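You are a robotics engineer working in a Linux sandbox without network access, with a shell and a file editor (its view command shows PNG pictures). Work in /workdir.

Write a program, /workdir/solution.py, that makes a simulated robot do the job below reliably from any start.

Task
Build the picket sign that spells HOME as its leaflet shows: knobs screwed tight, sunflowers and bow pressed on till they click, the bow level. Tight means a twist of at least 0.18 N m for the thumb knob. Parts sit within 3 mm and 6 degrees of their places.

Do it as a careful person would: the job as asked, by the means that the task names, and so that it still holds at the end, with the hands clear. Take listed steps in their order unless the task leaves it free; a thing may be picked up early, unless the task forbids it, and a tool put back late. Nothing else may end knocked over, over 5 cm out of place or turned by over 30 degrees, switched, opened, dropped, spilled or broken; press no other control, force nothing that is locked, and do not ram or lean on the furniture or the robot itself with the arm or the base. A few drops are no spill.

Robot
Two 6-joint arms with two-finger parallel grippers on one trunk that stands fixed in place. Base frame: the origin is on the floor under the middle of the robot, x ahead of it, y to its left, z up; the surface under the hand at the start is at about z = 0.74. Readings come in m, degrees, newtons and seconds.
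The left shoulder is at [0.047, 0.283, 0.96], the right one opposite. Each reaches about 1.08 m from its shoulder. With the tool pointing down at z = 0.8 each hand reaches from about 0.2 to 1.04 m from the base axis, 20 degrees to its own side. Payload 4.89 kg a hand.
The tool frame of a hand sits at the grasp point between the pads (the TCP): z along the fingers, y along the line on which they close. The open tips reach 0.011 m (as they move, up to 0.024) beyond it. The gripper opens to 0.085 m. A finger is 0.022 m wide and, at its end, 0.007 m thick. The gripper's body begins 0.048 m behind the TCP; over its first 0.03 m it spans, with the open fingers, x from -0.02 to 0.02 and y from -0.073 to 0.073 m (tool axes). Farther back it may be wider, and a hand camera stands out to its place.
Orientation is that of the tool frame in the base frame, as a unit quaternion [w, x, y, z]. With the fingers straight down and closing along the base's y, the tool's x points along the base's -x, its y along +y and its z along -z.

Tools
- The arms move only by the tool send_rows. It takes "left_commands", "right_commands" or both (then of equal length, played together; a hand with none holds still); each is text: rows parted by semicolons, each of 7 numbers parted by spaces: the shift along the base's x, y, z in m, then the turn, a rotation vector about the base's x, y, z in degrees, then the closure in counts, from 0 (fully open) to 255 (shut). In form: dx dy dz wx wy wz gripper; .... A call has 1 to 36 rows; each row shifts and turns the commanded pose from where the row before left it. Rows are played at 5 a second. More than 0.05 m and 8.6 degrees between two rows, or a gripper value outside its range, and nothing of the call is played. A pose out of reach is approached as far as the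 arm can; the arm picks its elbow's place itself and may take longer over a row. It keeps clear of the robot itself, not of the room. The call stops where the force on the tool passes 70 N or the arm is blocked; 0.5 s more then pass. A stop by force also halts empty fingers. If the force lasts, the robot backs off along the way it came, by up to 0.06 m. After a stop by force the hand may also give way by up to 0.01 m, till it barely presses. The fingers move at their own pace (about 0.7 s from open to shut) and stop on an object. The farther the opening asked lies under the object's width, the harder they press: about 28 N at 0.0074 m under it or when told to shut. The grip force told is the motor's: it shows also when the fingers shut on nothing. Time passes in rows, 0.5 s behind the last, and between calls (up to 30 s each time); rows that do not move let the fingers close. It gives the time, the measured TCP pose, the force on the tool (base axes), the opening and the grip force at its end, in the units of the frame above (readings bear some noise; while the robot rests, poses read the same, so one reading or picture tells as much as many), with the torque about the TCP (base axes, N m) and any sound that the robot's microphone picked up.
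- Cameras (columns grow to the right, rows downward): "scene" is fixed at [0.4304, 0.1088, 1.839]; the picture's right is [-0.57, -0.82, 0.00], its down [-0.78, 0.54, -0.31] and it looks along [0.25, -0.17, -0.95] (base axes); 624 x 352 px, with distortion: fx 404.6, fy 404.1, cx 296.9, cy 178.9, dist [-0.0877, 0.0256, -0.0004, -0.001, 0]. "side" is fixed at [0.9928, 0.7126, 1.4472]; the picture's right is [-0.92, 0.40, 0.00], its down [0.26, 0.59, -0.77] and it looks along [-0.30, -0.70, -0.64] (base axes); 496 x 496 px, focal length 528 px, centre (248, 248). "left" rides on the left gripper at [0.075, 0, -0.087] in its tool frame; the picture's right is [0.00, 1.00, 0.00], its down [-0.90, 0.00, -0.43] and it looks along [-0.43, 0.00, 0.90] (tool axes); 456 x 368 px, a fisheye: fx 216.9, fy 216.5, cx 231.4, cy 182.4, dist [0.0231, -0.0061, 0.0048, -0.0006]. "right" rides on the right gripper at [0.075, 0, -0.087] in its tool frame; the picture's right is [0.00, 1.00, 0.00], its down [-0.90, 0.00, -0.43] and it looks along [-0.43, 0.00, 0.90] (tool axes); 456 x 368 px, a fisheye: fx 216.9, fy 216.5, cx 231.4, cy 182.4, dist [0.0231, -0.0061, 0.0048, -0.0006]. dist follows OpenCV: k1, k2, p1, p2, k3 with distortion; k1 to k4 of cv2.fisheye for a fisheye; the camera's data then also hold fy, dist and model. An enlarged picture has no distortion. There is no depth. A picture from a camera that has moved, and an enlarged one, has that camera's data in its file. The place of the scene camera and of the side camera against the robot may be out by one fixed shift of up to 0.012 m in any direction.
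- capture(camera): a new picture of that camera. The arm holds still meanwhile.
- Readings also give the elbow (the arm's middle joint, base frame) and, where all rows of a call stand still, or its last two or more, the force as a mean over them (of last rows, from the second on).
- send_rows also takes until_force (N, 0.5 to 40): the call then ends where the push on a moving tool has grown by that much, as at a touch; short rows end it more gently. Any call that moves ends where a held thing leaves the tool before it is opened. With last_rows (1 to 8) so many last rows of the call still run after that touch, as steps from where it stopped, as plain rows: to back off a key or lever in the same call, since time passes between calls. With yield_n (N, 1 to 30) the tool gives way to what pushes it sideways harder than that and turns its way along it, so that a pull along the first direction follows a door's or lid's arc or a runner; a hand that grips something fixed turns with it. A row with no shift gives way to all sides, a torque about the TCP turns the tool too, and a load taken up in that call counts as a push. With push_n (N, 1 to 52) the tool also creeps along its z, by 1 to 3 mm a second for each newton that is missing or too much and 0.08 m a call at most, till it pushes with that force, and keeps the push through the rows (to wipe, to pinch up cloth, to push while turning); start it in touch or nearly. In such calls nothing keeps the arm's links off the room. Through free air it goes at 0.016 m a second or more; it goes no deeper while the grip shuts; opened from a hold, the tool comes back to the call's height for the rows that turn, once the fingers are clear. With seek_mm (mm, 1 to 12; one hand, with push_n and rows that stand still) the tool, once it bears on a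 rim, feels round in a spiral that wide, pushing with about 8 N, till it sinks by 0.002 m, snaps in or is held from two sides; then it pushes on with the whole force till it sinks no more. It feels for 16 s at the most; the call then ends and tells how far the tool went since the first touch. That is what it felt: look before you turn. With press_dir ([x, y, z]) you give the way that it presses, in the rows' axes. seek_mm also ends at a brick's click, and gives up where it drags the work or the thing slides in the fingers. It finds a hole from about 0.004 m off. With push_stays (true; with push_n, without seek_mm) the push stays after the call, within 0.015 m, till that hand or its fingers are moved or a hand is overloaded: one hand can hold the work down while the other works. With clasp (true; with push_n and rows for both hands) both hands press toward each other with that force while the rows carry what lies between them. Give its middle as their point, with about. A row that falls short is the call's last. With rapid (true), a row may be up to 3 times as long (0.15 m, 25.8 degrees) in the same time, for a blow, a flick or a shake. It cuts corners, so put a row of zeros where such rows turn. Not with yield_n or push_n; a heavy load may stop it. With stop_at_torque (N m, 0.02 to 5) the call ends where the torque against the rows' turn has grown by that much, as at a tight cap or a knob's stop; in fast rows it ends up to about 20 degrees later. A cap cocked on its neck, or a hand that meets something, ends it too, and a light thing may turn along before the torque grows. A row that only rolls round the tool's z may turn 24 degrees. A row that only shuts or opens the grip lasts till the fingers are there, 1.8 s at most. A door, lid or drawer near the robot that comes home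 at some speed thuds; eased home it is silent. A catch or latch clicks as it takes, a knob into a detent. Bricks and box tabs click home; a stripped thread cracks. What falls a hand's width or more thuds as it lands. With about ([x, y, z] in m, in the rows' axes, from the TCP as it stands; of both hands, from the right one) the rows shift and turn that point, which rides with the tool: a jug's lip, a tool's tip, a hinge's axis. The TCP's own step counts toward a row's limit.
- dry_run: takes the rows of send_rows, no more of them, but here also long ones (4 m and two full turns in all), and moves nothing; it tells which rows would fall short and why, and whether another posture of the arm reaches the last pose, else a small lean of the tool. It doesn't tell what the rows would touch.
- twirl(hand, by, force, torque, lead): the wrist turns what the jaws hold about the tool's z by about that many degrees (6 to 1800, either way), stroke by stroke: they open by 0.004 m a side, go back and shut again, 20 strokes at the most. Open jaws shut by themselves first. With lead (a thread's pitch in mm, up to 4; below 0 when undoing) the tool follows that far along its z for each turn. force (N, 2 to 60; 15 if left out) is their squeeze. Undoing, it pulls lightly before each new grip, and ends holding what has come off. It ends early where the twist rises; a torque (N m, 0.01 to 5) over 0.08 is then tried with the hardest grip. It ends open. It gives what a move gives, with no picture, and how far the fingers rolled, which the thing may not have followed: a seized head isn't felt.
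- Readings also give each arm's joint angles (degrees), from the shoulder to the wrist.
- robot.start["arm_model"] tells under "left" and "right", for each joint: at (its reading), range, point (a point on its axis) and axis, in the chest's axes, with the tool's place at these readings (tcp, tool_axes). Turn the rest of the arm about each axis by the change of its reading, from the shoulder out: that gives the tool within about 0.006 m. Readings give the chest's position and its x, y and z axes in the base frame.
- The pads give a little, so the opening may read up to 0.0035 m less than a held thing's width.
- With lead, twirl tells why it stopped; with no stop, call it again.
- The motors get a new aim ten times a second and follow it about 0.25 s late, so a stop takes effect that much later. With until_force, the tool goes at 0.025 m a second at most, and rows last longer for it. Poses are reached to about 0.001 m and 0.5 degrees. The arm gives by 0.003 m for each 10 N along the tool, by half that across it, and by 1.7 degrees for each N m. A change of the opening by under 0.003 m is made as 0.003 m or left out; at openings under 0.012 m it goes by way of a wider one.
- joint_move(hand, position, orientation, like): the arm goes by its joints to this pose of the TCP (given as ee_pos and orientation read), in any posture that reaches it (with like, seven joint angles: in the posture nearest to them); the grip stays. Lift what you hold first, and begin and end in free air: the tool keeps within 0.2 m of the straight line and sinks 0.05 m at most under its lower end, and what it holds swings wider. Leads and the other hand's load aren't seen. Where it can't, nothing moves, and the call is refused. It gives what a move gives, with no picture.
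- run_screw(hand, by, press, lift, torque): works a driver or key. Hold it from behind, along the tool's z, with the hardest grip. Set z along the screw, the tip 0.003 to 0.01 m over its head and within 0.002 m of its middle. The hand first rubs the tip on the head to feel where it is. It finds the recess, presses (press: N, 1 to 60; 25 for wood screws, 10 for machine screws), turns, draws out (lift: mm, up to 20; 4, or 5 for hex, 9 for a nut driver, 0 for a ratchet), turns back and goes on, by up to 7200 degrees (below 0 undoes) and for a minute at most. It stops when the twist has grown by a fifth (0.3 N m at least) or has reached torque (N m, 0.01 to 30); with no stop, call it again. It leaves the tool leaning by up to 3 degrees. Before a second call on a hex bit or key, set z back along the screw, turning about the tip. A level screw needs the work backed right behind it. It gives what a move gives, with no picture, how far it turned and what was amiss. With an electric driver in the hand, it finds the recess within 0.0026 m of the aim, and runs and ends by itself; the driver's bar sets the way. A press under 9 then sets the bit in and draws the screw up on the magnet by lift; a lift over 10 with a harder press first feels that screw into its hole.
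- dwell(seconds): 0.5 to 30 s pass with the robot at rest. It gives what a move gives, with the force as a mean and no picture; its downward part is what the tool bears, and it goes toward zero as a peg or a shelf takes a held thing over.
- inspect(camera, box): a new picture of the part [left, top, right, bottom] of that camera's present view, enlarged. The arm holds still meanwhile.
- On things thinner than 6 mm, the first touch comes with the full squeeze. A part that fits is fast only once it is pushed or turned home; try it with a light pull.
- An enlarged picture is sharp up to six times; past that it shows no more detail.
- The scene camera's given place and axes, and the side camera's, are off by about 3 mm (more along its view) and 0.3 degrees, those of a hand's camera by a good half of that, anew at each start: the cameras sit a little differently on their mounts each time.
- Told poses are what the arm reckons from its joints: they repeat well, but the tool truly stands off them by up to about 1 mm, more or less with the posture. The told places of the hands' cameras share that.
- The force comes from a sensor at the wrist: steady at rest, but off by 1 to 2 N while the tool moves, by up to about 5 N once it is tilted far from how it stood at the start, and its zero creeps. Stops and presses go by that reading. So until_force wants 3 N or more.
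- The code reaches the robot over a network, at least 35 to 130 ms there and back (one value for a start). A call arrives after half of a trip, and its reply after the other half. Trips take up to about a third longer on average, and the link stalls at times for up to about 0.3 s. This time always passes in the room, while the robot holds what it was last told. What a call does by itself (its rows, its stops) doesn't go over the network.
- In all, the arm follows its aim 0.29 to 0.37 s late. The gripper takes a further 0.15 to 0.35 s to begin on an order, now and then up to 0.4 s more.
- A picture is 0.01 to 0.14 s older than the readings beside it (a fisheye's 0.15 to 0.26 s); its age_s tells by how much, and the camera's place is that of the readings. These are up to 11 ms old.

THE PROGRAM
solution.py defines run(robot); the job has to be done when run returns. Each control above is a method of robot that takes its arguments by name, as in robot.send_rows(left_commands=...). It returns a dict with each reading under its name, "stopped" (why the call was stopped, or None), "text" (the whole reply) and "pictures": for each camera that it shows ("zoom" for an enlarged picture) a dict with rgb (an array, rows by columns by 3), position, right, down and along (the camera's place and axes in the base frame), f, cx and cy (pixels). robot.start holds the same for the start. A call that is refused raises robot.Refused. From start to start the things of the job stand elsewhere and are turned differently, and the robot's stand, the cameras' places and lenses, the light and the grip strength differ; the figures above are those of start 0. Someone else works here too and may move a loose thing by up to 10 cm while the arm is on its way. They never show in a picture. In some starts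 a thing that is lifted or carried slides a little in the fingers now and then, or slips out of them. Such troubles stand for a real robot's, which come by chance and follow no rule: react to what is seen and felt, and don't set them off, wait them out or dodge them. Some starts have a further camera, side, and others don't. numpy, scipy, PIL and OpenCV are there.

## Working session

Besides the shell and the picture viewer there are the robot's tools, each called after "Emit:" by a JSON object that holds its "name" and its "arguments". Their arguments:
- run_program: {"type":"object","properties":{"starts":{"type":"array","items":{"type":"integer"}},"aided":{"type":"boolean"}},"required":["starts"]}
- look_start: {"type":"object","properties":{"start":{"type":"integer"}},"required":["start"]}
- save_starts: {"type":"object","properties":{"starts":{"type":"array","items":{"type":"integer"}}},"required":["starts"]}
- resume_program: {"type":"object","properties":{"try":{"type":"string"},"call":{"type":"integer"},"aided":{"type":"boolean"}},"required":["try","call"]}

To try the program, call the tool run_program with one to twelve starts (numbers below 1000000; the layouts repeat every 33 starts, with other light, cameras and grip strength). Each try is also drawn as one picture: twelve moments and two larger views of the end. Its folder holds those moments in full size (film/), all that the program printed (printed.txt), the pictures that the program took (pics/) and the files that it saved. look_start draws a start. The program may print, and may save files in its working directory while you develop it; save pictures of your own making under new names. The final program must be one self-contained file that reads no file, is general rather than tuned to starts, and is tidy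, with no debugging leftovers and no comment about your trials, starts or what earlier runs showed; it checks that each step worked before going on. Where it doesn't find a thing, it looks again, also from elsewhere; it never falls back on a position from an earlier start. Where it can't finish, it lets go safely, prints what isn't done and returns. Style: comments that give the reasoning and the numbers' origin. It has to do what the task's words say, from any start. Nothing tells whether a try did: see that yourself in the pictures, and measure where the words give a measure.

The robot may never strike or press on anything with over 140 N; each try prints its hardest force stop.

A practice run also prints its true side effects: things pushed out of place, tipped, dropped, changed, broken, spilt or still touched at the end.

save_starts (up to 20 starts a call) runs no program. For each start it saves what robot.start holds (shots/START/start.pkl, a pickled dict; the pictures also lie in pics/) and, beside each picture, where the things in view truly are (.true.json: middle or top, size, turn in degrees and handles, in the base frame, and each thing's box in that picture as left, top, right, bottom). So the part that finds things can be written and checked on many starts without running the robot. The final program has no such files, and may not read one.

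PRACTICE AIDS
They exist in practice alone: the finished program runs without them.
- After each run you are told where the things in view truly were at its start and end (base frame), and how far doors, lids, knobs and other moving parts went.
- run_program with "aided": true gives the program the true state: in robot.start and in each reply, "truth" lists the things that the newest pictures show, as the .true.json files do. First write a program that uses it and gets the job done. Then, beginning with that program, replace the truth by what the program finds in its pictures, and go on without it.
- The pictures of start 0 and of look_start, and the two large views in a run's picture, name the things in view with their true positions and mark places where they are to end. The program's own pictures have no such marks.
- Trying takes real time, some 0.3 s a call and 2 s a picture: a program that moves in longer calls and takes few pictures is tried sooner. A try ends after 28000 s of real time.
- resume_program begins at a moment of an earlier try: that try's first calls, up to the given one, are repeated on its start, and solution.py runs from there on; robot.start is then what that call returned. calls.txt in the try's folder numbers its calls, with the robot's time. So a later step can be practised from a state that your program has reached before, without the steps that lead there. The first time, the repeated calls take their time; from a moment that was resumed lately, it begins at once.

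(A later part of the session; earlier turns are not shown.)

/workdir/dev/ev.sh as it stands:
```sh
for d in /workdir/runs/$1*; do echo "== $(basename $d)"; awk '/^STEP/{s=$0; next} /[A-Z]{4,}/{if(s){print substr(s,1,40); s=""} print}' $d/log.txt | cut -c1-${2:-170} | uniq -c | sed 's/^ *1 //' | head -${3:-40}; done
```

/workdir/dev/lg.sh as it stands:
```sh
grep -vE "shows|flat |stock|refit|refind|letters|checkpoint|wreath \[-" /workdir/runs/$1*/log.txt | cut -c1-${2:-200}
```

Emit:
{"name": "run_program", "arguments": {"starts": [67,68,69,70,71,72,73,74,75,76,77,78]}}

```text
start 67: the program ran to its end; ended at 1952 s after 937 calls; force stops 0; side effects: none; picture: runs/026_start67/film.png
truly, at the start (base frame, m): sign back middle [0.647, 0.021, 0.769], turned -90.0 degrees; white picket middle [0.598, 0.425, 0.765], turned 82.0 degrees; green picket middle [0.607, 0.325, 0.765], turned -98.0 degrees; white picket middle [0.593, -0.279, 0.765], turned -90.0 degrees; green picket middle [0.693, -0.397, 0.761], turned -86.0 degrees; cross rail middle [0.493, 0.021, 0.761], turned -90.0 degrees; cross rail middle [0.796, 0.021, 0.761], turned -90.0 degrees; letter h plaque middle [0.766, 0.321, 0.757], turned -90.0 degrees; wreath plaque middle [0.766, 0.406, 0.765], turned -90.0 degrees; letter m plaque middle [0.869, -0.224, 0.748], turned -88.0 degrees; letter e plaque middle [0.894, -0.359, 0.748], turned 109.0 degrees; thumb knob middle [0.487, 0.191, 0.758], turned -173.0 degrees; sunflower button middle [0.62, 0.203, 0.759], turned 75.0 degrees; thumb knob middle [0.571, 0.231, 0.758], turned -90.0 degrees; sunflower button middle [0.691, 0.247, 0.759], turned -12.0 degrees; thumb knob middle [0.606, -0.174, 0.758], turned 158.0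 degrees
truly, at the end (base frame, m): sign back middle [0.645, 0.022, 0.769], turned -90.0 degrees; white picket middle [0.644, 0.121, 0.771], turned -90.0 degrees; green picket middle [0.644, 0.055, 0.771], turned -90.0 degrees; white picket middle [0.643, -0.011, 0.771], turned -90.0 degrees; green picket middle [0.644, -0.078, 0.771], turned -90.0 degrees; cross rail middle [0.57, 0.022, 0.776], turned -90.0 degrees; cross rail middle [0.694, 0.021, 0.776], turned -90.0 degrees; letter h plaque middle [0.633, 0.121, 0.78], turned -91.0 degrees; wreath plaque middle [0.632, 0.055, 0.788], turned -90.0 degrees; letter m plaque middle [0.632, -0.011, 0.78], turned -90.0 degrees; letter e plaque middle [0.632, -0.078, 0.78], turned -90.0 degrees; thumb knob middle [0.57, 0.121, 0.79], turned 166.0 degrees; sunflower button middle [0.694, 0.054, 0.792], turned 78.0 degrees; thumb knob middle [0.694, 0.12, 0.79], turned -106.0 degrees; sunflower button middle [0.57, 0.055, 0.792], turned -13.0 degrees; thumb knob middle [0.694, -0.078, 0.79], turned 128.0 degrees
The sign is finished.

start 68: the program ran to its end; ended at 1922 s after 903 calls; force stops 0; side effects: none; picture: runs/026_start68/film.png
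truly, at the start (base frame, m): sign back middle [0.75, -0.065, 0.769], turned -90.0 degrees; white picket middle [0.696, 0.32, 0.765], turned -90.0 degrees; green picket middle [0.696, 0.235, 0.765], turned -90.0 degrees; white picket middle [0.697, -0.365, 0.765], turned -90.0 degrees; green picket middle [0.7, -0.499, 0.759], turned 72.0 degrees; cross rail middle [0.597, -0.065, 0.761], turned -90.0 degrees; cross rail middle [0.9, -0.065, 0.761], turned -90.0 degrees; letter h plaque middle [0.908, 0.228, 0.757], turned -88.0 degrees; wreath plaque middle [0.87, 0.32, 0.765], turned -90.0 degrees; letter m plaque middle [0.933, -0.271, 0.755], turned 177.0 degrees; letter e plaque middle [0.967, -0.376, 0.748], turned 178.0 degrees; thumb knob middle [0.607, 0.126, 0.758], turned -102.0 degrees; sunflower button middle [0.74, 0.145, 0.759], turned -90.0 degrees; thumb knob middle [0.574, 0.173, 0.758], turned -88.0 degrees; sunflower button middle [0.658, 0.141, 0.759], turned 83.0 degrees; thumb knob middle [0.597, -0.26, 0.758], turned -67.0 degrees
truly, at the end (base frame, m): sign back middle [0.749, -0.064, 0.769], turned -91.0 degrees; white picket middle [0.749, 0.035, 0.771], turned -91.0 degrees; green picket middle [0.748, -0.032, 0.771], turned -91.0 degrees; white picket middle [0.747, -0.097, 0.771], turned -91.0 degrees; green picket middle [0.747, -0.163, 0.771], turned -91.0 degrees; cross rail middle [0.674, -0.063, 0.776], turned -91.0 degrees; cross rail middle [0.797, -0.065, 0.776], turned -91.0 degrees; letter h plaque middle [0.737, 0.035, 0.78], turned -91.0 degrees; wreath plaque middle [0.736, -0.032, 0.788], turned -91.0 degrees; letter m plaque middle [0.736, -0.097, 0.78], turned -91.0 degrees; letter e plaque middle [0.735, -0.163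, 0.78], turned -91.0 degrees; thumb knob middle [0.799, 0.034, 0.79], turned -128.0 degrees; sunflower button middle [0.798, -0.032, 0.792], turned -90.0 degrees; thumb knob middle [0.675, 0.036, 0.79], turned -106.0 degrees; sunflower button middle [0.674, -0.03, 0.792], turned 82.0 degrees; thumb knob middle [0.672, -0.162, 0.79], turned -85.0 degrees
The sign is finished.

start 69: the program ran to its end; ended at 1842 s after 807 calls; force stops 0; side effects: none; picture: runs/026_start69/film.png
truly, at the start (base frame, m): sign back middle [0.7, -0.015, 0.769], turned -90.0 degrees; white picket middle [0.646, 0.37, 0.765], turned -90.0 degrees; green picket middle [0.646, 0.285, 0.765], turned -90.0 degrees; white picket middle [0.646, -0.315, 0.765], turned -90.0 degrees; green picket middle [0.769, -0.443, 0.757], turned -59.0 degrees; cross rail middle [0.547, -0.015, 0.761], turned -90.0 degrees; cross rail middle [0.85, -0.015, 0.761], turned -90.0 degrees; letter h plaque middle [0.82, 0.285, 0.757], turned -90.0 degrees; wreath plaque middle [0.799, 0.382, 0.765], turned 13.0 degrees; letter m plaque middle [0.957, -0.291, 0.748], turned -67.0 degrees; letter e plaque middle [0.841, -0.29, 0.757], turned -126.0 degrees; thumb knob middle [0.626, 0.164, 0.758], turned 75.0 degrees; sunflower button middle [0.69, 0.195, 0.759], turned -90.0 degrees; thumb knob middle [0.516, 0.213, 0.758], turned 157.0 degrees; sunflower button middle [0.747, 0.219, 0.759], turned -38.0 degrees; thumb knob middle [0.528, -0.217, 0.758], turned -104.0 degrees
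truly, at the end (base frame, m): sign back middle [0.7, -0.014, 0.769], turned -90.0 degrees; white picket middle [0.699, 0.085, 0.771], turned -90.0 degrees; green picket middle [0.698, 0.018, 0.771], turned -90.0 degrees; white picket middle [0.697, -0.047, 0.771], turned -90.0 degrees; green picket middle [0.697, -0.114, 0.771], turned -90.0 degrees; cross rail middle [0.624, -0.015, 0.776], turned -90.0 degrees; cross rail middle [0.748, -0.015, 0.776], turned -90.0 degrees; letter h plaque middle [0.688, 0.085, 0.78], turned -90.0 degrees; wreath plaque middle [0.687, 0.018, 0.788], turned -90.0 degrees; letter m plaque middle [0.686, -0.048, 0.78], turned -90.0 degrees; letter e plaque middle [0.685, -0.114, 0.78], turned -90.0 degrees; thumb knob middle [0.749, 0.084, 0.79], turned 49.0 degrees; sunflower button middle [0.748, 0.018, 0.792], turned -90.0 degrees; thumb knob middle [0.625, 0.085, 0.79], turned 131.0 degrees; sunflower button middle [0.624, 0.019, 0.792], turned -39.0 degrees; thumb knob middle [0.748, -0.114, 0.79], turned -131.0 degrees
The sign is finished.

start 70: the program ran to its end; ended at 1807 s after 887 calls; force stops 0; side effects: none; picture: runs/026_start70/film.png
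truly, at the start (base frame, m): sign back middle [0.7, 0.035, 0.769], turned -90.0 degrees; white picket middle [0.609, 0.431, 0.765], turned 80.0 degrees; green picket middle [0.646, 0.335, 0.765], turned -90.0 degrees; white picket middle [0.703, -0.26, 0.765], turned -103.0 degrees; green picket middle [0.719, -0.37, 0.765], turned -84.0 degrees; cross rail middle [0.547, 0.035, 0.761], turned -90.0 degrees; cross rail middle [0.85, 0.035, 0.761], turned -90.0 degrees; letter h plaque middle [0.82, 0.335, 0.757], turned -90.0 degrees; wreath plaque middle [0.855, 0.42, 0.765], turned -63.0 degrees; letter m plaque middle [0.886, -0.367, 0.755], turned -81.0 degrees; letter e plaque middle [1.026, -0.208, 0.748], turned -26.0 degrees; thumb knob middle [0.557, 0.256, 0.758], turned -2.0 degrees; sunflower button middle [0.696, 0.253, 0.759], turned -4.0 degrees; thumb knob middle [0.55, 0.212, 0.758], turned -26.0 degrees; sunflower button middle [0.755, 0.245, 0.759], turned -90.0 degrees; thumb knob middle [0.523, -0.15, 0.758], turned 71.0 degrees
truly, at the end (base frame, m): sign back middle [0.699, 0.036, 0.769], turned -91.0 degrees; white picket middle [0.698, 0.135, 0.771], turned -90.0 degrees; green picket middle [0.697, 0.069, 0.771], turned -91.0 degrees; white picket middle [0.696, 0.003, 0.771], turned -91.0 degrees; green picket middle [0.695, -0.063, 0.771], turned -91.0 degrees; cross rail middle [0.624, 0.037, 0.776], turned -91.0 degrees; cross rail middle [0.748, 0.036, 0.776], turned -91.0 degrees; letter h plaque middle [0.687, 0.135, 0.78], turned -90.0 degrees; wreath plaque middle [0.685, 0.069, 0.788], turned -91.0 degrees; letter m plaque middle [0.685, 0.003, 0.78], turned -91.0 degrees; letter e plaque middle [0.683, -0.062, 0.78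], turned -92.0 degrees; thumb knob middle [0.625, 0.136, 0.79], turned -38.0 degrees; sunflower button middle [0.624, 0.07, 0.792], turned -5.0 degrees; thumb knob middle [0.749, 0.135, 0.79], turned -50.0 degrees; sunflower button middle [0.748, 0.069, 0.792], turned -90.0 degrees; thumb knob middle [0.622, -0.062, 0.79], turned 48.0 degrees
The sign is finished.

start 71: the program ran to its end; ended at 1799 s after 849 calls; force stops 0; side effects: none; picture: runs/026_start71/film.png
truly, at the start (base frame, m): sign back middle [0.6, -0.015, 0.769], turned -90.0 degrees; white picket middle [0.546, 0.37, 0.765], turned -90.0 degrees; green picket middle [0.546, 0.285, 0.765], turned -90.0 degrees; white picket middle [0.546, -0.315, 0.765], turned -90.0 degrees; green picket middle [0.54, -0.45, 0.758], turned -124.0 degrees; cross rail middle [0.447, -0.015, 0.761], turned -90.0 degrees; cross rail middle [0.75, -0.015, 0.761], turned -90.0 degrees; letter h plaque middle [0.773, 0.294, 0.757], turned 139.0 degrees; wreath plaque middle [0.72, 0.37, 0.765], turned -90.0 degrees; letter m plaque middle [0.829, -0.294, 0.748], turned -63.0 degrees; letter e plaque middle [0.82, -0.406, 0.748], turned -56.0 degrees; thumb knob middle [0.471, 0.21, 0.758], turned 175.0 degrees; sunflower button middle [0.419, 0.225, 0.759], turned 4.0 degrees; thumb knob middle [0.565, 0.214, 0.758], turned 35.0 degrees; sunflower button middle [0.655, 0.195, 0.759], turned -90.0 degrees; thumb knob middle [0.435, -0.236, 0.758], turned 142.0 degrees
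truly, at the end (base frame, m): sign back middle [0.598, -0.013, 0.769], turned -90.0 degrees; white picket middle [0.596, 0.086, 0.771], turned -90.0 degrees; green picket middle [0.596, 0.019, 0.771], turned -90.0 degrees; white picket middle [0.596, -0.047, 0.771], turned -90.0 degrees; green picket middle [0.597, -0.113, 0.771], turned -90.0 degrees; cross rail middle [0.522, -0.014, 0.776], turned -90.0 degrees; cross rail middle [0.648, -0.014, 0.776], turned -90.0 degrees; letter h plaque middle [0.584, 0.085, 0.78], turned 90.0 degrees; wreath plaque middle [0.584, 0.019, 0.788], turned -90.0 degrees; letter m plaque middle [0.585, -0.047, 0.78], turned -91.0 degrees; letter e plaque middle [0.585, -0.113, 0.78], turned -90.0 degrees; thumb knob middle [0.523, 0.086, 0.79], turned 150.0 degrees; sunflower button middle [0.523, 0.02, 0.792], turned 4.0 degrees; thumb knob middle [0.647, 0.085, 0.79], turned 11.0 degrees; sunflower button middle [0.647, 0.019, 0.792], turned -91.0 degrees; thumb knob middle [0.523, -0.112, 0.79], turned 126.0 degrees
The sign is finished.

start 72: the program ran to its end; ended at 1897 s after 882 calls; force stops 0; side effects: none; picture: runs/026_start72/film.png
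truly, at the start (base frame, m): sign back middle [0.7, -0.015, 0.769], turned -90.0 degrees; white picket middle [0.663, 0.373, 0.765], turned 90.0 degrees; green picket middle [0.647, 0.285, 0.765], turned -90.0 degrees; white picket middle [0.646, -0.315, 0.765], turned -90.0 degrees; green picket middle [0.646, -0.4, 0.765], turned -90.0 degrees; cross rail middle [0.547, -0.015, 0.761], turned -90.0 degrees; cross rail middle [0.85, -0.015, 0.761], turned -90.0 degrees; letter h plaque middle [0.82, 0.285, 0.757], turned -90.0 degrees; wreath plaque middle [0.88, 0.38, 0.764], turned 142.0 degrees; letter m plaque middle [0.823, -0.224, 0.757], turned 152.0 degrees; letter e plaque middle [0.888, -0.424, 0.755], turned 44.0 degrees; thumb knob middle [0.507, 0.278, 0.753], turned 176.0 degrees; sunflower button middle [0.628, 0.171, 0.759], turned 5.0 degrees; thumb knob middle [0.55, 0.228, 0.758], turned 100.0 degrees; sunflower button middle [0.755, 0.195, 0.759], turned -90.0 degrees; thumb knob middle [0.537, -0.206, 0.758], turned 85.0 degrees
truly, at the end (base frame, m): sign back middle [0.698, -0.013, 0.769], turned -91.0 degrees; white picket middle [0.698, 0.086, 0.771], turned -91.0 degrees; green picket middle [0.696, 0.02, 0.771], turned -91.0 degrees; white picket middle [0.696, -0.046, 0.771], turned -91.0 degrees; green picket middle [0.695, -0.112, 0.771], turned -91.0 degrees; cross rail middle [0.623, -0.013, 0.776], turned -91.0 degrees; cross rail middle [0.747, -0.014, 0.776], turned -91.0 degrees; letter h plaque middle [0.686, 0.086, 0.78], turned -91.0 degrees; wreath plaque middle [0.685, 0.02, 0.788], turned -91.0 degrees; letter m plaque middle [0.685, -0.046, 0.78], turned -91.0 degrees; letter e plaque middle [0.683, -0.113,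 0.78], turned -91.0 degrees; thumb knob middle [0.624, 0.087, 0.79], turned 139.0 degrees; sunflower button middle [0.623, 0.021, 0.792], turned 5.0 degrees; thumb knob middle [0.748, 0.085, 0.79], turned 80.0 degrees; sunflower button middle [0.747, 0.019, 0.792], turned -91.0 degrees; thumb knob middle [0.622, -0.111, 0.79], turned 57.0 degrees
The sign is finished.

start 73: the program ran to its end; ended at 1737 s after 805 calls; force stops 0; side effects: none; picture: runs/026_start73/film.png
truly, at the start (base frame, m): sign back middle [0.65, -0.015, 0.769], turned -90.0 degrees; white picket middle [0.596, 0.37, 0.765], turned -90.0 degrees; green picket middle [0.596, 0.285, 0.765], turned -90.0 degrees; white picket middle [0.596, -0.315, 0.765], turned -90.0 degrees; green picket middle [0.596, -0.4, 0.765], turned -90.0 degrees; cross rail middle [0.497, -0.015, 0.761], turned -90.0 degrees; cross rail middle [0.8, -0.015, 0.761], turned -90.0 degrees; letter h plaque middle [0.77, 0.285, 0.757], turned -90.0 degrees; wreath plaque middle [0.77, 0.37, 0.765], turned -90.0 degrees; letter m plaque middle [0.889, -0.268, 0.748], turned 39.0 degrees; letter e plaque middle [0.809, -0.438, 0.757], turned -147.0 degrees; thumb knob middle [0.641, 0.228, 0.758], turned 59.0 degrees; sunflower button middle [0.634, 0.171, 0.759], turned 132.0 degrees; thumb knob middle [0.575, 0.195, 0.758], turned -90.0 degrees; sunflower button middle [0.704, 0.221, 0.759], turned -176.0 degrees; thumb knob middle [0.474, -0.229, 0.758], turned 136.0 degrees
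truly, at the end (base frame, m): sign back middle [0.648, -0.013, 0.769], turned -90.0 degrees; white picket middle [0.647, 0.085, 0.771], turned -91.0 degrees; green picket middle [0.646, 0.019, 0.771], turned -90.0 degrees; white picket middle [0.646, -0.047, 0.771], turned -91.0 degrees; green picket middle [0.645, -0.113, 0.771], turned -90.0 degrees; cross rail middle [0.572, -0.014, 0.776], turned -90.0 degrees; cross rail middle [0.696, -0.013, 0.776], turned -91.0 degrees; letter h plaque middle [0.636, 0.085, 0.78], turned -91.0 degrees; wreath plaque middle [0.635, 0.02, 0.788], turned -90.0 degrees; letter m plaque middle [0.635, -0.046, 0.78], turned -91.0 degrees; letter e plaque middle [0.634, -0.113, 0.78], turned -90.0 degrees; thumb knob middle [0.697, 0.085, 0.79], turned 34.0 degrees; sunflower button middle [0.696, 0.019, 0.792], turned 132.0 degrees; thumb knob middle [0.573, 0.086, 0.79], turned -105.0 degrees; sunflower button middle [0.572, 0.02, 0.792], turned -177.0 degrees; thumb knob middle [0.572, -0.112, 0.79], turned 110.0 degrees
The sign is finished.

start 74: the program ran to its end; ended at 1906 s after 876 calls; force stops 0; side effects: none; picture: runs/026_start74/film.png
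truly, at the start (base frame, m): sign back middle [0.8, -0.065, 0.769], turned -90.0 degrees; white picket middle [0.746, 0.32, 0.765], turned -90.0 degrees; green picket middle [0.746, 0.235, 0.765], turned -90.0 degrees; white picket middle [0.747, -0.365, 0.765], turned -90.0 degrees; green picket middle [0.776, -0.49, 0.761], turned -52.0 degrees; cross rail middle [0.647, -0.065, 0.761], turned -90.0 degrees; cross rail middle [0.95, -0.065, 0.761], turned -90.0 degrees; letter h plaque middle [0.921, 0.226, 0.757], turned 9.0 degrees; wreath plaque middle [0.942, 0.311, 0.765], turned 59.0 degrees; letter m plaque middle [0.996, -0.482, 0.754], turned -65.0 degrees; letter e plaque middle [0.958, -0.304, 0.757], turned 94.0 degrees; thumb knob middle [0.721, 0.157, 0.758], turned -65.0 degrees; sunflower button middle [0.79, 0.145, 0.759], turned -90.0 degrees; thumb knob middle [0.606, 0.178, 0.753], turned 134.0 degrees; sunflower button middle [0.855, 0.145, 0.759], turned -90.0 degrees; thumb knob middle [0.617, -0.309, 0.758], turned -115.0 degrees
truly, at the end (base frame, m): sign back middle [0.798, -0.063, 0.769], turned -90.0 degrees; white picket middle [0.797, 0.036, 0.771], turned -90.0 degrees; green picket middle [0.796, -0.03, 0.771], turned -90.0 degrees; white picket middle [0.796, -0.097, 0.771], turned -90.0 degrees; green picket middle [0.796, -0.163, 0.771], turned -90.0 degrees; cross rail middle [0.722, -0.062, 0.776], turned -90.0 degrees; cross rail middle [0.847, -0.063, 0.776], turned -90.0 degrees; letter h plaque middle [0.785, 0.036, 0.78], turned 90.0 degrees; wreath plaque middle [0.785, -0.03, 0.788], turned -90.0 degrees; letter m plaque middle [0.784, -0.097, 0.78], turned -91.0 degrees; letter e plaque middle [0.784, -0.163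, 0.78], turned -90.0 degrees; thumb knob middle [0.847, 0.036, 0.79], turned -85.0 degrees; sunflower button middle [0.723, -0.03, 0.792], turned -91.0 degrees; thumb knob middle [0.723, 0.036, 0.79], turned 154.0 degrees; sunflower button middle [0.847, -0.03, 0.792], turned -91.0 degrees; thumb knob middle [0.722, -0.162, 0.79], turned -142.0 degrees
The sign is finished.

start 75: the program ran to its end; ended at 1808 s after 839 calls; force stops 0; side effects: none; picture: runs/026_start75/film.png
truly, at the start (base frame, m): sign back middle [0.65, -0.065, 0.769], turned -90.0 degrees; white picket middle [0.596, 0.32, 0.765], turned -90.0 degrees; green picket middle [0.596, 0.235, 0.765], turned -90.0 degrees; white picket middle [0.597, -0.365, 0.765], turned -90.0 degrees; green picket middle [0.597, -0.45, 0.765], turned -90.0 degrees; cross rail middle [0.497, -0.065, 0.761], turned -90.0 degrees; cross rail middle [0.8, -0.065, 0.761], turned -90.0 degrees; letter h plaque middle [0.832, 0.229, 0.756], turned 156.0 degrees; wreath plaque middle [0.822, 0.32, 0.765], turned -117.0 degrees; letter m plaque middle [0.746, -0.399, 0.757], turned -2.0 degrees; letter e plaque middle [0.832, -0.349, 0.756], turned -57.0 degrees; thumb knob middle [0.503, 0.178, 0.758], turned 94.0 degrees; sunflower button middle [0.64, 0.145, 0.759], turned -90.0 degrees; thumb knob middle [0.551, 0.113, 0.758], turned -97.0 degrees; sunflower button middle [0.705, 0.145, 0.759], turned -90.0 degrees; thumb knob middle [0.471, -0.261, 0.758], turned 34.0 degrees
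truly, at the end (base frame, m): sign back middle [0.649, -0.064, 0.769], turned -91.0 degrees; white picket middle [0.649, 0.035, 0.771], turned -91.0 degrees; green picket middle [0.648, -0.03, 0.771], turned -91.0 degrees; white picket middle [0.647, -0.096, 0.771], turned -90.0 degrees; green picket middle [0.647, -0.162, 0.771], turned -91.0 degrees; cross rail middle [0.573, -0.062, 0.776], turned -91.0 degrees; cross rail middle [0.697, -0.064, 0.776], turned -91.0 degrees; letter h plaque middle [0.637, 0.035, 0.78], turned 89.0 degrees; wreath plaque middle [0.636, -0.03, 0.788], turned -91.0 degrees; letter m plaque middle [0.636, -0.096, 0.78], turned -91.0 degrees; letter e plaque middle [0.635, -0.162, 0.78], turned -91.0 degrees; thumb knob middle [0.575, 0.036, 0.79], turned 67.0 degrees; sunflower button middle [0.574, -0.03, 0.792], turned -91.0 degrees; thumb knob middle [0.699, 0.035, 0.79], turned -115.0 degrees; sunflower button middle [0.698, -0.031, 0.792], turned -90.0 degrees; thumb knob middle [0.573, -0.162, 0.79], turned 13.0 degrees
The sign is finished.

start 76: the program ran to its end; ended at 1877 s after 839 calls; force stops 0; side effects: none; picture: runs/026_start76/film.png
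truly, at the start (base frame, m): sign back middle [0.7, -0.015, 0.769], turned -90.0 degrees; white picket middle [0.646, 0.37, 0.765], turned -90.0 degrees; green picket middle [0.646, 0.285, 0.765], turned -90.0 degrees; white picket middle [0.646, -0.315, 0.765], turned -90.0 degrees; green picket middle [0.672, -0.395, 0.763], turned 88.0 degrees; cross rail middle [0.547, -0.015, 0.761], turned -90.0 degrees; cross rail middle [0.85, -0.015, 0.761], turned -90.0 degrees; letter h plaque middle [0.82, 0.285, 0.757], turned -90.0 degrees; wreath plaque middle [0.802, 0.369, 0.765], turned 99.0 degrees; letter m plaque middle [0.951, -0.299, 0.748], turned -129.0 degrees; letter e plaque middle [0.849, -0.283, 0.757], turned 89.0 degrees; thumb knob middle [0.549, 0.154, 0.758], turned -103.0 degrees; sunflower button middle [0.69, 0.195, 0.759], turned -90.0 degrees; thumb knob middle [0.625, 0.195, 0.758], turned -90.0 degrees; sunflower button middle [0.755, 0.195, 0.759], turned -90.0 degrees; thumb knob middle [0.577, -0.255, 0.758], turned -17.0 degrees
truly, at the end (base frame, m): sign back middle [0.7, -0.014, 0.769], turned -90.0 degrees; white picket middle [0.698, 0.085, 0.771], turned -90.0 degrees; green picket middle [0.698, 0.019, 0.771], turned -90.0 degrees; white picket middle [0.698, -0.046, 0.771], turned -90.0 degrees; green picket middle [0.698, -0.113, 0.771], turned -90.0 degrees; cross rail middle [0.624, -0.013, 0.776], turned -90.0 degrees; cross rail middle [0.749, -0.014, 0.776], turned -90.0 degrees; letter h plaque middle [0.687, 0.085, 0.78], turned -90.0 degrees; wreath plaque middle [0.686, 0.019, 0.788], turned -90.0 degrees; letter m plaque middle [0.686, -0.046, 0.78], turned -90.0 degrees; letter e plaque middle [0.687, -0.112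, 0.78], turned -90.0 degrees; thumb knob middle [0.624, 0.085, 0.79], turned -131.0 degrees; sunflower button middle [0.624, 0.019, 0.792], turned -90.0 degrees; thumb knob middle [0.748, 0.085, 0.79], turned -145.0 degrees; sunflower button middle [0.748, 0.019, 0.792], turned -93.0 degrees; thumb knob middle [0.624, -0.113, 0.79], turned -45.0 degrees
The sign is finished.

start 77: the program ran to its end; ended at 1864 s after 827 calls; force stops 0; side effects: none; picture: runs/026_start77/film.png
truly, at the start (base frame, m): sign back middle [0.75, -0.065, 0.769], turned -90.0 degrees; white picket middle [0.657, 0.332, 0.762], turned -72.0 degrees; green picket middle [0.696, 0.235, 0.765], turned -90.0 degrees; white picket middle [0.697, -0.365, 0.765], turned -90.0 degrees; green picket middle [0.655, -0.49, 0.759], turned 119.0 degrees; cross rail middle [0.597, -0.065, 0.761], turned -90.0 degrees; cross rail middle [0.9, -0.065, 0.761], turned -90.0 degrees; letter h plaque middle [0.902, 0.239, 0.757], turned 144.0 degrees; wreath plaque middle [0.898, 0.337, 0.765], turned 171.0 degrees; letter m plaque middle [0.95, -0.409, 0.753], turned -6.0 degrees; letter e plaque middle [0.851, -0.443, 0.757], turned 167.0 degrees; thumb knob middle [0.587, 0.17, 0.758], turned -8.0 degrees; sunflower button middle [0.74, 0.145, 0.759], turned -90.0 degrees; thumb knob middle [0.651, 0.175, 0.758], turned -171.0 degrees; sunflower button middle [0.805, 0.145, 0.759], turned -90.0 degrees; thumb knob middle [0.613, -0.294, 0.758], turned 146.0 degrees
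truly, at the end (base frame, m): sign back middle [0.745, -0.062, 0.769], turned -89.0 degrees; white picket middle [0.741, 0.038, 0.771], turned -89.0 degrees; green picket middle [0.743, -0.029, 0.771], turned -89.0 degrees; white picket middle [0.743, -0.095, 0.771], turned -89.0 degrees; green picket middle [0.744, -0.162, 0.771], turned -89.0 degrees; cross rail middle [0.67, -0.064, 0.776], turned -89.0 degrees; cross rail middle [0.793, -0.061, 0.776], turned -89.0 degrees; letter h plaque middle [0.73, 0.037, 0.78], turned 91.0 degrees; wreath plaque middle [0.731, -0.03, 0.788], turned -90.0 degrees; letter m plaque middle [0.732, -0.095, 0.78], turned -89.0 degrees; letter e plaque middle [0.732, -0.162, 0.78], turned -89.0 degrees; thumb knob middle [0.668, 0.036, 0.79], turned -35.0 degrees; sunflower button middle [0.669, -0.03, 0.792], turned -89.0 degrees; thumb knob middle [0.792, 0.037, 0.79], turned 167.0 degrees; sunflower button middle [0.793, -0.029, 0.792], turned -89.0 degrees; thumb knob middle [0.67, -0.162, 0.79], turned 121.0 degrees
The sign is finished.

start 78: the program ran to its end; ended at 1846 s after 854 calls; force stops 0; side effects: none; picture: runs/026_start78/film.png
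truly, at the start (base frame, m): sign back middle [0.65, -0.015, 0.769], turned -90.0 degrees; white picket middle [0.596, 0.37, 0.765], turned -90.0 degrees; green picket middle [0.596, 0.285, 0.765], turned -90.0 degrees; white picket middle [0.596, -0.315, 0.765], turned -90.0 degrees; green picket middle [0.596, -0.4, 0.765], turned -90.0 degrees; cross rail middle [0.497, -0.015, 0.761], turned -90.0 degrees; cross rail middle [0.8, -0.015, 0.761], turned -90.0 degrees; letter h plaque middle [0.77, 0.285, 0.757], turned -90.0 degrees; wreath plaque middle [0.791, 0.385, 0.765], turned -159.0 degrees; letter m plaque middle [0.806, -0.443, 0.757], turned 168.0 degrees; letter e plaque middle [0.831, -0.315, 0.756], turned 81.0 degrees; thumb knob middle [0.505, 0.228, 0.758], turned 13.0 degrees; sunflower button middle [0.64, 0.195, 0.759], turned -90.0 degrees; thumb knob middle [0.494, 0.173, 0.758], turned 106.0 degrees; sunflower button middle [0.705, 0.195, 0.759], turned -90.0 degrees; thumb knob middle [0.477, -0.25, 0.758], turned 148.0 degrees
truly, at the end (base frame, m): sign back middle [0.646, -0.015, 0.769], turned -92.0 degrees; white picket middle [0.647, 0.084, 0.771], turned -92.0 degrees; green picket middle [0.646, 0.017, 0.771], turned -92.0 degrees; white picket middle [0.644, -0.048, 0.771], turned -92.0 degrees; green picket middle [0.642, -0.114, 0.771], turned -92.0 degrees; cross rail middle [0.571, -0.013, 0.776], turned -92.0 degrees; cross rail middle [0.694, -0.017, 0.776], turned -92.0 degrees; letter h plaque middle [0.636, 0.083, 0.78], turned -92.0 degrees; wreath plaque middle [0.634, 0.017, 0.788], turned -92.0 degrees; letter m plaque middle [0.633, -0.047, 0.78], turned -92.0 degrees; letter e plaque middle [0.631, -0.114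, 0.78], turned -92.0 degrees; thumb knob middle [0.574, 0.086, 0.79], turned -14.0 degrees; sunflower button middle [0.572, 0.02, 0.792], turned -92.0 degrees; thumb knob middle [0.698, 0.082, 0.79], turned 79.0 degrees; sunflower button middle [0.696, 0.016, 0.792], turned -91.0 degrees; thumb knob middle [0.568, -0.112, 0.79], turned 124.0 degrees
The sign is finished.
```

```bash
cd /workdir; dev/ev.sh 026 130 24 | grep -vE "^STEP|PUSHED|DROPPED|MOVED|RESTAGE"; grep -c DROPPED runs/026*/log.txt | cut -d_ -f2 | tr '\n' ' '; for s in 77 78; do grep -E "^STEP|  sign " runs/026_start$s/log.txt | awk '/^STEP/{s=$2" "$3} /sign/{match($0,/\] \[[^]]*\]/); v=substr($0,RSTART+3,RLENGTH-4); split(v,a," "); if (a[1]^2+a[2]^2>2) print s, $0}'; done
```

```text
== 026_start67
== 026_start68
== 026_start69
== 026_start70
== 026_start71
== 026_start72
== 026_start73
== 026_start74
== 026_start75
== 026_start76
== 026_start77
    SEEK: height -0.7 off [-4.54  1.13] force [ 1.74 -0.01  7.97] False 
== 026_start78
start67/log.txt:4 start68/log.txt:1 start69/log.txt:0 start70/log.txt:0 start71/log.txt:1 start72/log.txt:1 start73/log.txt:0 start74/log.txt:0 start75/log.txt:0 start76/log.txt:0 start77/log.txt:0 start78/log.txt:1 15 wreath     sign [207] [-3.98  0.46  0.23] turn 0.46 share 0.56 561
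17 E     sign [240] [-3.4  -1.67  0.08] turn -1.21 share 0.71 310
```

```bash
cd /workdir && dev/lg.sh 026_start77 190 | sed -n '/STEP 15/,/STEP 16/p'; dev/lg.sh 026_start78 190 | sed -n '/STEP 17/,/STEP 18/p'; sed -n '/STEP 15/,/STEP 16/p' runs/026_start77/full.txt | sed -n '/host/,/sign/p' | cut -c1-200;  sed -n '/STEP 17/,/STEP 18/p' runs/026_start78/full.txt | sed -n '/host/,/sign/p' | cut -c1-200
```

```text
STEP 15 wreath (0, 33.0, 9.0) t 1574.5
  located wreath [898.5 337.8 749.3] tilt 0.1 head -99.16 share 0.82 views 198 
  plan direct left (180, 50, 0, [-0.0, 0.0, 0.0]) pitch 0 open 66 cost 2.6 goal [736.3 -29.2 772. ] tilt 0.0 head 0.26
    gripped 0.05 hold [-0.2 -0.1 27. ] tilt 179.7 head 0.06
    in hand 203 shift [-0.34 -0.35  0.27] turn [ 0.23 -0.15  0.05] share 0.84 w 0.05
    sign [204] [-0.33 -0.13  0.21] turn 0.14 share 0.67 569
    in hand 205 shift [-0.18 -0.04  0.27] turn [ 0.12  0.06 -0.04] share 0.87 w 0.05
    host 206 [0.09 0.35 0.01] share 0.79 157 
    down: height 5.3 off [ 0.56 -0.47] force [ 1.  -0.2  1.8] True 
    PUSHED: height 5.0 off [ 0.36 -0.27] 
    SEEK: height -0.7 off [-4.54  1.13] force [ 1.74 -0.01  7.97] False 
    sign [207] [-3.98  0.46  0.23] turn 0.46 share 0.56 561
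    check 208 [-0.62  0.98] turn -0.10 shares [0.93]
STEP 16 M (0, -33.0, 9.0) t 1650.9
STEP 17 E (0, -99.0, 9.0) t 1641.7
  located E [ 831.2 -314.6  748.2] tilt 14.0 head 172.14 share 0.78 views 225 
  plan direct right (180, 50, 0, [0.5, 0.1, 1.9]) pitch -5 open 66 cost 3.0 goal [ 634.3 -110.5  772. ] tilt 0.0 head -0.67
    gripped 0.05 hold [ 0.9  0.3 29.4] tilt 174.6 head -0.03
    in hand 230 shift [-0.03 -0.15  0.21] turn [0.09 0.03 0.22] share 0.94 w 0.05
    sign [231] [ 0.56 -0.44  0.12] turn 0.02 share 0.67 306
    in hand 232 shift [-0.13 -0.04  0.17] turn [ 0.04 -0.05 -0.  ] share 0.92 w 0.05
    host 233 [0.01 0.04 0.  ] share 0.83 161 
    down: height 9.5 off [-0.2  -0.48] force [-0.3  0.   1.8] True 
    DROPPED at [ 630.5 -116.6  778.8] tilt 1.8 head -1.17 1704.3
  located E [ 629.9 -113.3  772.8] tilt 0.2 head -1.29 share 0.76 views 234 
  plan direct right (0, 50, 0, [-0.0, -0.0, 0.0]) pitch -5 open 66 cost 3.0 goal [ 634.9 -111.   772. ] tilt 0.0 head -0.65
    gripped 0.05 hold [ 1.1  0.1 28.1] tilt 174.8 head 179.79
    in hand 239 shift [-0.03 -0.12  0.07] turn [-0.   -0.12  0.31] share 0.88 w 0.05
    sign [240] [-3.4  -1.67  0.08] turn -1.21 share 0.71 310
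    in hand 241 shift [-0.04  0.02  0.2 ] turn [-0.06  0.09  0.01] share 0.89 w 0.05
    host 242 [-0.02 -0.18  0.  ] share 0.83 165 
    down: height 0.3 off [0.1  0.58] force [ 0.9 -0.5  1. ] True 
    sign [243] [-0.01  0.01  0.07] turn 0.08 share 0.65 524
    check 244 [-0.24  0.18] turn -0.23 shares [0.92]
STEP 18 bow (18.0, 33.0, 34.7) t 1758.2
    host 206 [0.09 0.35 0.01] share 0.79 157 
    l 1613.1 [736.9 -29.7 818.9] f [ 1.4 -0.4  0.7] tq [0.07 0.22 0.  ] w 0.05 
    l 1614.3 [736.5 -30.4 810. ] f [ 1.2 -0.2  1. ] tq [ 0.04  0.2  -0.01] w 0.05 
    l 1615.4 [737.1 -29.5 810.9] f [ 1.2 -0.3  0.5] tq [ 0.06  0.18 -0.01] w 0.05 
    l 1616.6 [736.2 -30.3 809.8] f [ 1.1 -0.3  1.2] tq [0.07 0.17 0.  ] w 0.05 
    l 1617.8 [737.8 -30.  810.7] f [ 1.4 -0.9  0.4] tq [ 0.16  0.22 -0.01] w 0.05 
    l 1620.4 [737.4 -30.5 804.8] f [ 1.  -0.2  1.8] tq [ 0.04  0.25 -0.02] w 0.05 {'stopped': "stopped in row 11 (left hand): the force on the tool changed by as much as was asked; the commanded pose 
    down: height 5.3 off [ 0.56 -0.47] force [ 1.  -0.2  1.8] True 
    l 1622.3 [737.2 -30.3 804.5] f [1.1 0.1 1.8] tq [ 0.04  0.23 -0.03] w 0.05 {'stopped': "stopped in row 7 (left hand): the force on the tool changed by as much as was asked; the commanded pose now 
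    PUSHED: height 5.0 off [ 0.36 -0.27] 
    l 1640.3 [732.3 -28.9 798.8] f [ 1.7 -0.   8. ] tq [0.05 0.21 0.02] w 0.05 {'the left tool went since the first touch': [-0.0047, 0.0013, -0.0006]}
    SEEK: height -0.7 off [-4.54  1.13] force [ 1.74 -0.01  7.97] False 
    l 1641.6 [732.1 -28.8 798.9] f [ 7.3 -7.3  3. ] tq [-0.07  0.17  0.04] w 0.05 
    l 1643.0 [731.7 -28.2 798.9] f [ 6.4 -6.   1.7] tq [-0.01  0.13  0.04] w 0.05 
    l 1645.2 [731.7 -28.3 798.9] f [ 1.8 -0.6  1.1] tq [ 0.08  0.23 -0.01] w 0.0532 
    l 1646.6 [730.  -25.8 828.2] f [ 1.3 -0.2  0.6] tq [ 0.06  0.2  -0.01] w 0.0532 
    l 1648.6 [736.6 -70.3 887.9] f [ 1.3 -0.2  1.1] tq [ 0.07  0.19 -0.01] w 0.0853 
    view 207
    sign [207] [-3.98  0.46  0.23] turn 0.46 share 0.56 561
    host 233 [0.01 0.04 0.  ] share 0.83 161 
    r 1684.3 [ 638.  -111.2  820.7] f [1.  0.3 1. ] tq [-0.05  0.1   0.02] w 0.05 
    r 1685.4 [ 638.1 -112.6  812.8] f [0.4 0.1 0.9] tq [-0.02  0.05  0.01] w 0.05 
    r 1687.0 [ 637.8 -112.6  811.2] f [-0.3  0.   1.8] tq [0.01 0.03 0.  ] w 0.05 {'stopped': "stopped in row 5 (right hand): the force on the tool changed by as much as was asked; the commanded pose 
    down: height 9.5 off [-0.2  -0.48] force [-0.3  0.   1.8] True 
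    r 1704.3 [ 631.9 -117.3  808.6] f [ 0.6 -0.2  7.6] tq [0.31 0.   0.06] w 0.042 {'the right tool went since the first touch': [-0.0063, -0.0049, 0.0038]}
    DROPPED at [ 630.5 -116.6  778.8] tilt 1.8 head -1.17 1704.3
    r 1706.2 [ 631.9 -117.4  808.6] f [1.  0.1 1.2] tq [-0.04  0.09  0.  ] w 0.0541 
    r 1712.5 [ 628.2 -118.2  911.9] f [ 0.9 -0.2  0.2] tq [ 0.01  0.14 -0.01] w 0.0848 
    view 234
    refind [(0.56, [4.0, 3.0], 0.0)]
    r 1714.6 [ 594.9 -173.8  856.1] f [ 1.  -0.6  0.7] tq [0.06 0.1  0.  ] w 0.0848 
    view 235
    r 1717.0 [674.4 -53.5 856.2] f [1.  0.5 0.3] tq [-0.03  0.08  0.  ] w 0.0848 
    view 236
      flat 0.76 [ 630.1 -113.6  772.1] tilt 0.1 head -1.29 free 0.80 [ 630.2 -113.7  771.9] tilt 1.0 head -1.25
      letters {'H': 0.31, 'M': 0.2, 'E': 0.79}
      flat 0.76 [ 629.9 -113.3  772.8] tilt 0.2 head -1.29 free 0.75 [ 629.8 -113.4  772.9] tilt 0.4 head -1.33
      shows 235 covered 0.95 share 0.85
      shows 236 covered 1.00 share 0.89
  located E [ 629.9 -113.3  772.8] tilt 0.2 head -1.29 share 0.76 views 234 
  plan direct right (0, 50, 0, [-0.0, -0.0, 0.0]) pitch -5 open 66 cost 3.0 goal [ 634.9 -111.   772. ] tilt 0.0 head -0.65
    r 1723.5 [ 625.1 -113.6  845.6] f [ 0.7 -0.1  0.9] tq [ 0.01  0.09 -0.01] w 0.066 
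    view 237
      shows 237 covered 1.00 share 0.90
    refit [ 629.9 -113.4  772.6] tilt 0.3 head -1.26
    r 1724.8 [ 626.3 -113.4  827.4] f [ 0.5 -0.1  1.4] tq [0.   0.09 0.  ] w 0.066 
    r 1726.0 [ 626.5 -113.3  826.2] f [ 0.3 -0.1  0.9] tq [ 0.01  0.06 -0.01] w 0.066 
    r 1727.1 [ 626.6 -113.4  827.3] f [ 0.5 -0.2  0.7] tq [0.02 0.09 0.  ] w 0.066 
    r 1728.2 [ 626.6 -113.4  827.3] f [ 0.3 -0.4  0.4] tq [0.06 0.04 0.  ] w 0.066 
    r 1730.9 [ 628.6 -113.1  800.7] f [ 0.7 -0.5  0.2] tq [0.08 0.09 0.  ] w 0.066 
    r 1732.0 [ 628.5 -113.2  799.7] f [ 0.3 -0.9  0.4] tq [0.14 0.05 0.02] w 0.066 
    r 1733.1 [ 628.6 -113.3  800.5] f [ 0.5 -0.6  0.7] tq [0.1  0.07 0.  ] w 0.066 
    r 1734.2 [ 628.7 -113.5  800.5] f [ 0.4 -0.5  1.1] tq [0.07 0.06 0.  ] w 0.066 
    r 1735.3 [ 628.6 -113.6  800.5] f [ 0.6 -0.5  0.5] tq [0.08 0.08 0.  ] w 0.066 
    view 238
      shows 238 covered 1.00 share 0.87
    refit [ 630.  -113.5  772.4] tilt 0.3 head -1.28
    r 1736.7 [ 628.7 -113.5  800.5] f [ 1.  -0.6  0.7] tq [0.08 0.14 0.  ] w 0.066 
    r 1739.0 [ 628.7 -113.6  800.5] f [ 0.8 -0.8  2.1] tq [0.11 0.18 0.01] w 0.05 
    gripped 0.05 hold [ 1.1  0.1 28.1] tilt 174.8 head 179.79
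    view 239
    in hand 239 shift [-0.03 -0.12  0.07] turn [-0.   -0.12  0.31] share 0.88 w 0.05
    r 1741.0 [ 628.2 -113.5  829.8] f [ 0.9 -0.6  0.4] tq [ 0.1   0.13 -0.01] w 0.05 
    r 1742.9 [ 674.8 -112.6  852.5] f [ 0.2 -0.3  0.3] tq [0.06 0.01 0.01] w 0.05 
    view 240
    sign [240] [-3.4  -1.67  0.08] turn -1.21 share 0.71 310
    host 242 [-0.02 -0.18  0.  ] share 0.83 165 
    r 1746.5 [ 628.4 -113.4  819.5] f [ 0.9 -0.3  0.6] tq [ 0.07  0.14 -0.01] w 0.05 
    r 1747.6 [ 628.5 -113.5  811.3] f [ 1.3 -0.2  0.2] tq [0.02 0.19 0.  ] w 0.05 
    r 1751.3 [ 629.  -113.2  800.6] f [ 0.9 -0.5  1. ] tq [0.1 0.1 0. ] w 0.05 {'stopped': "stopped in row 15 (right hand): the force on the tool changed by as much as was asked; the commanded pose no
    down: height 0.3 off [0.1  0.58] force [ 0.9 -0.5  1. ] True 
    r 1752.8 [ 628.9 -113.2  800.6] f [ 0.4 -0.6  0.7] tq [0.03 0.08 0.  ] w 0.0529 
    r 1754.1 [ 626.2 -113.6  830.2] f [ 0.7 -0.8  0.4] tq [0.12 0.1  0.  ] w 0.0529 
    r 1755.8 [632.1 -74.6 880.1] f [ 0.9 -0.2  0.8] tq [ 0.07  0.16 -0.01] w 0.0848 
    view 243
    sign [243] [-0.01  0.01  0.07] turn 0.08 share 0.65 524
```

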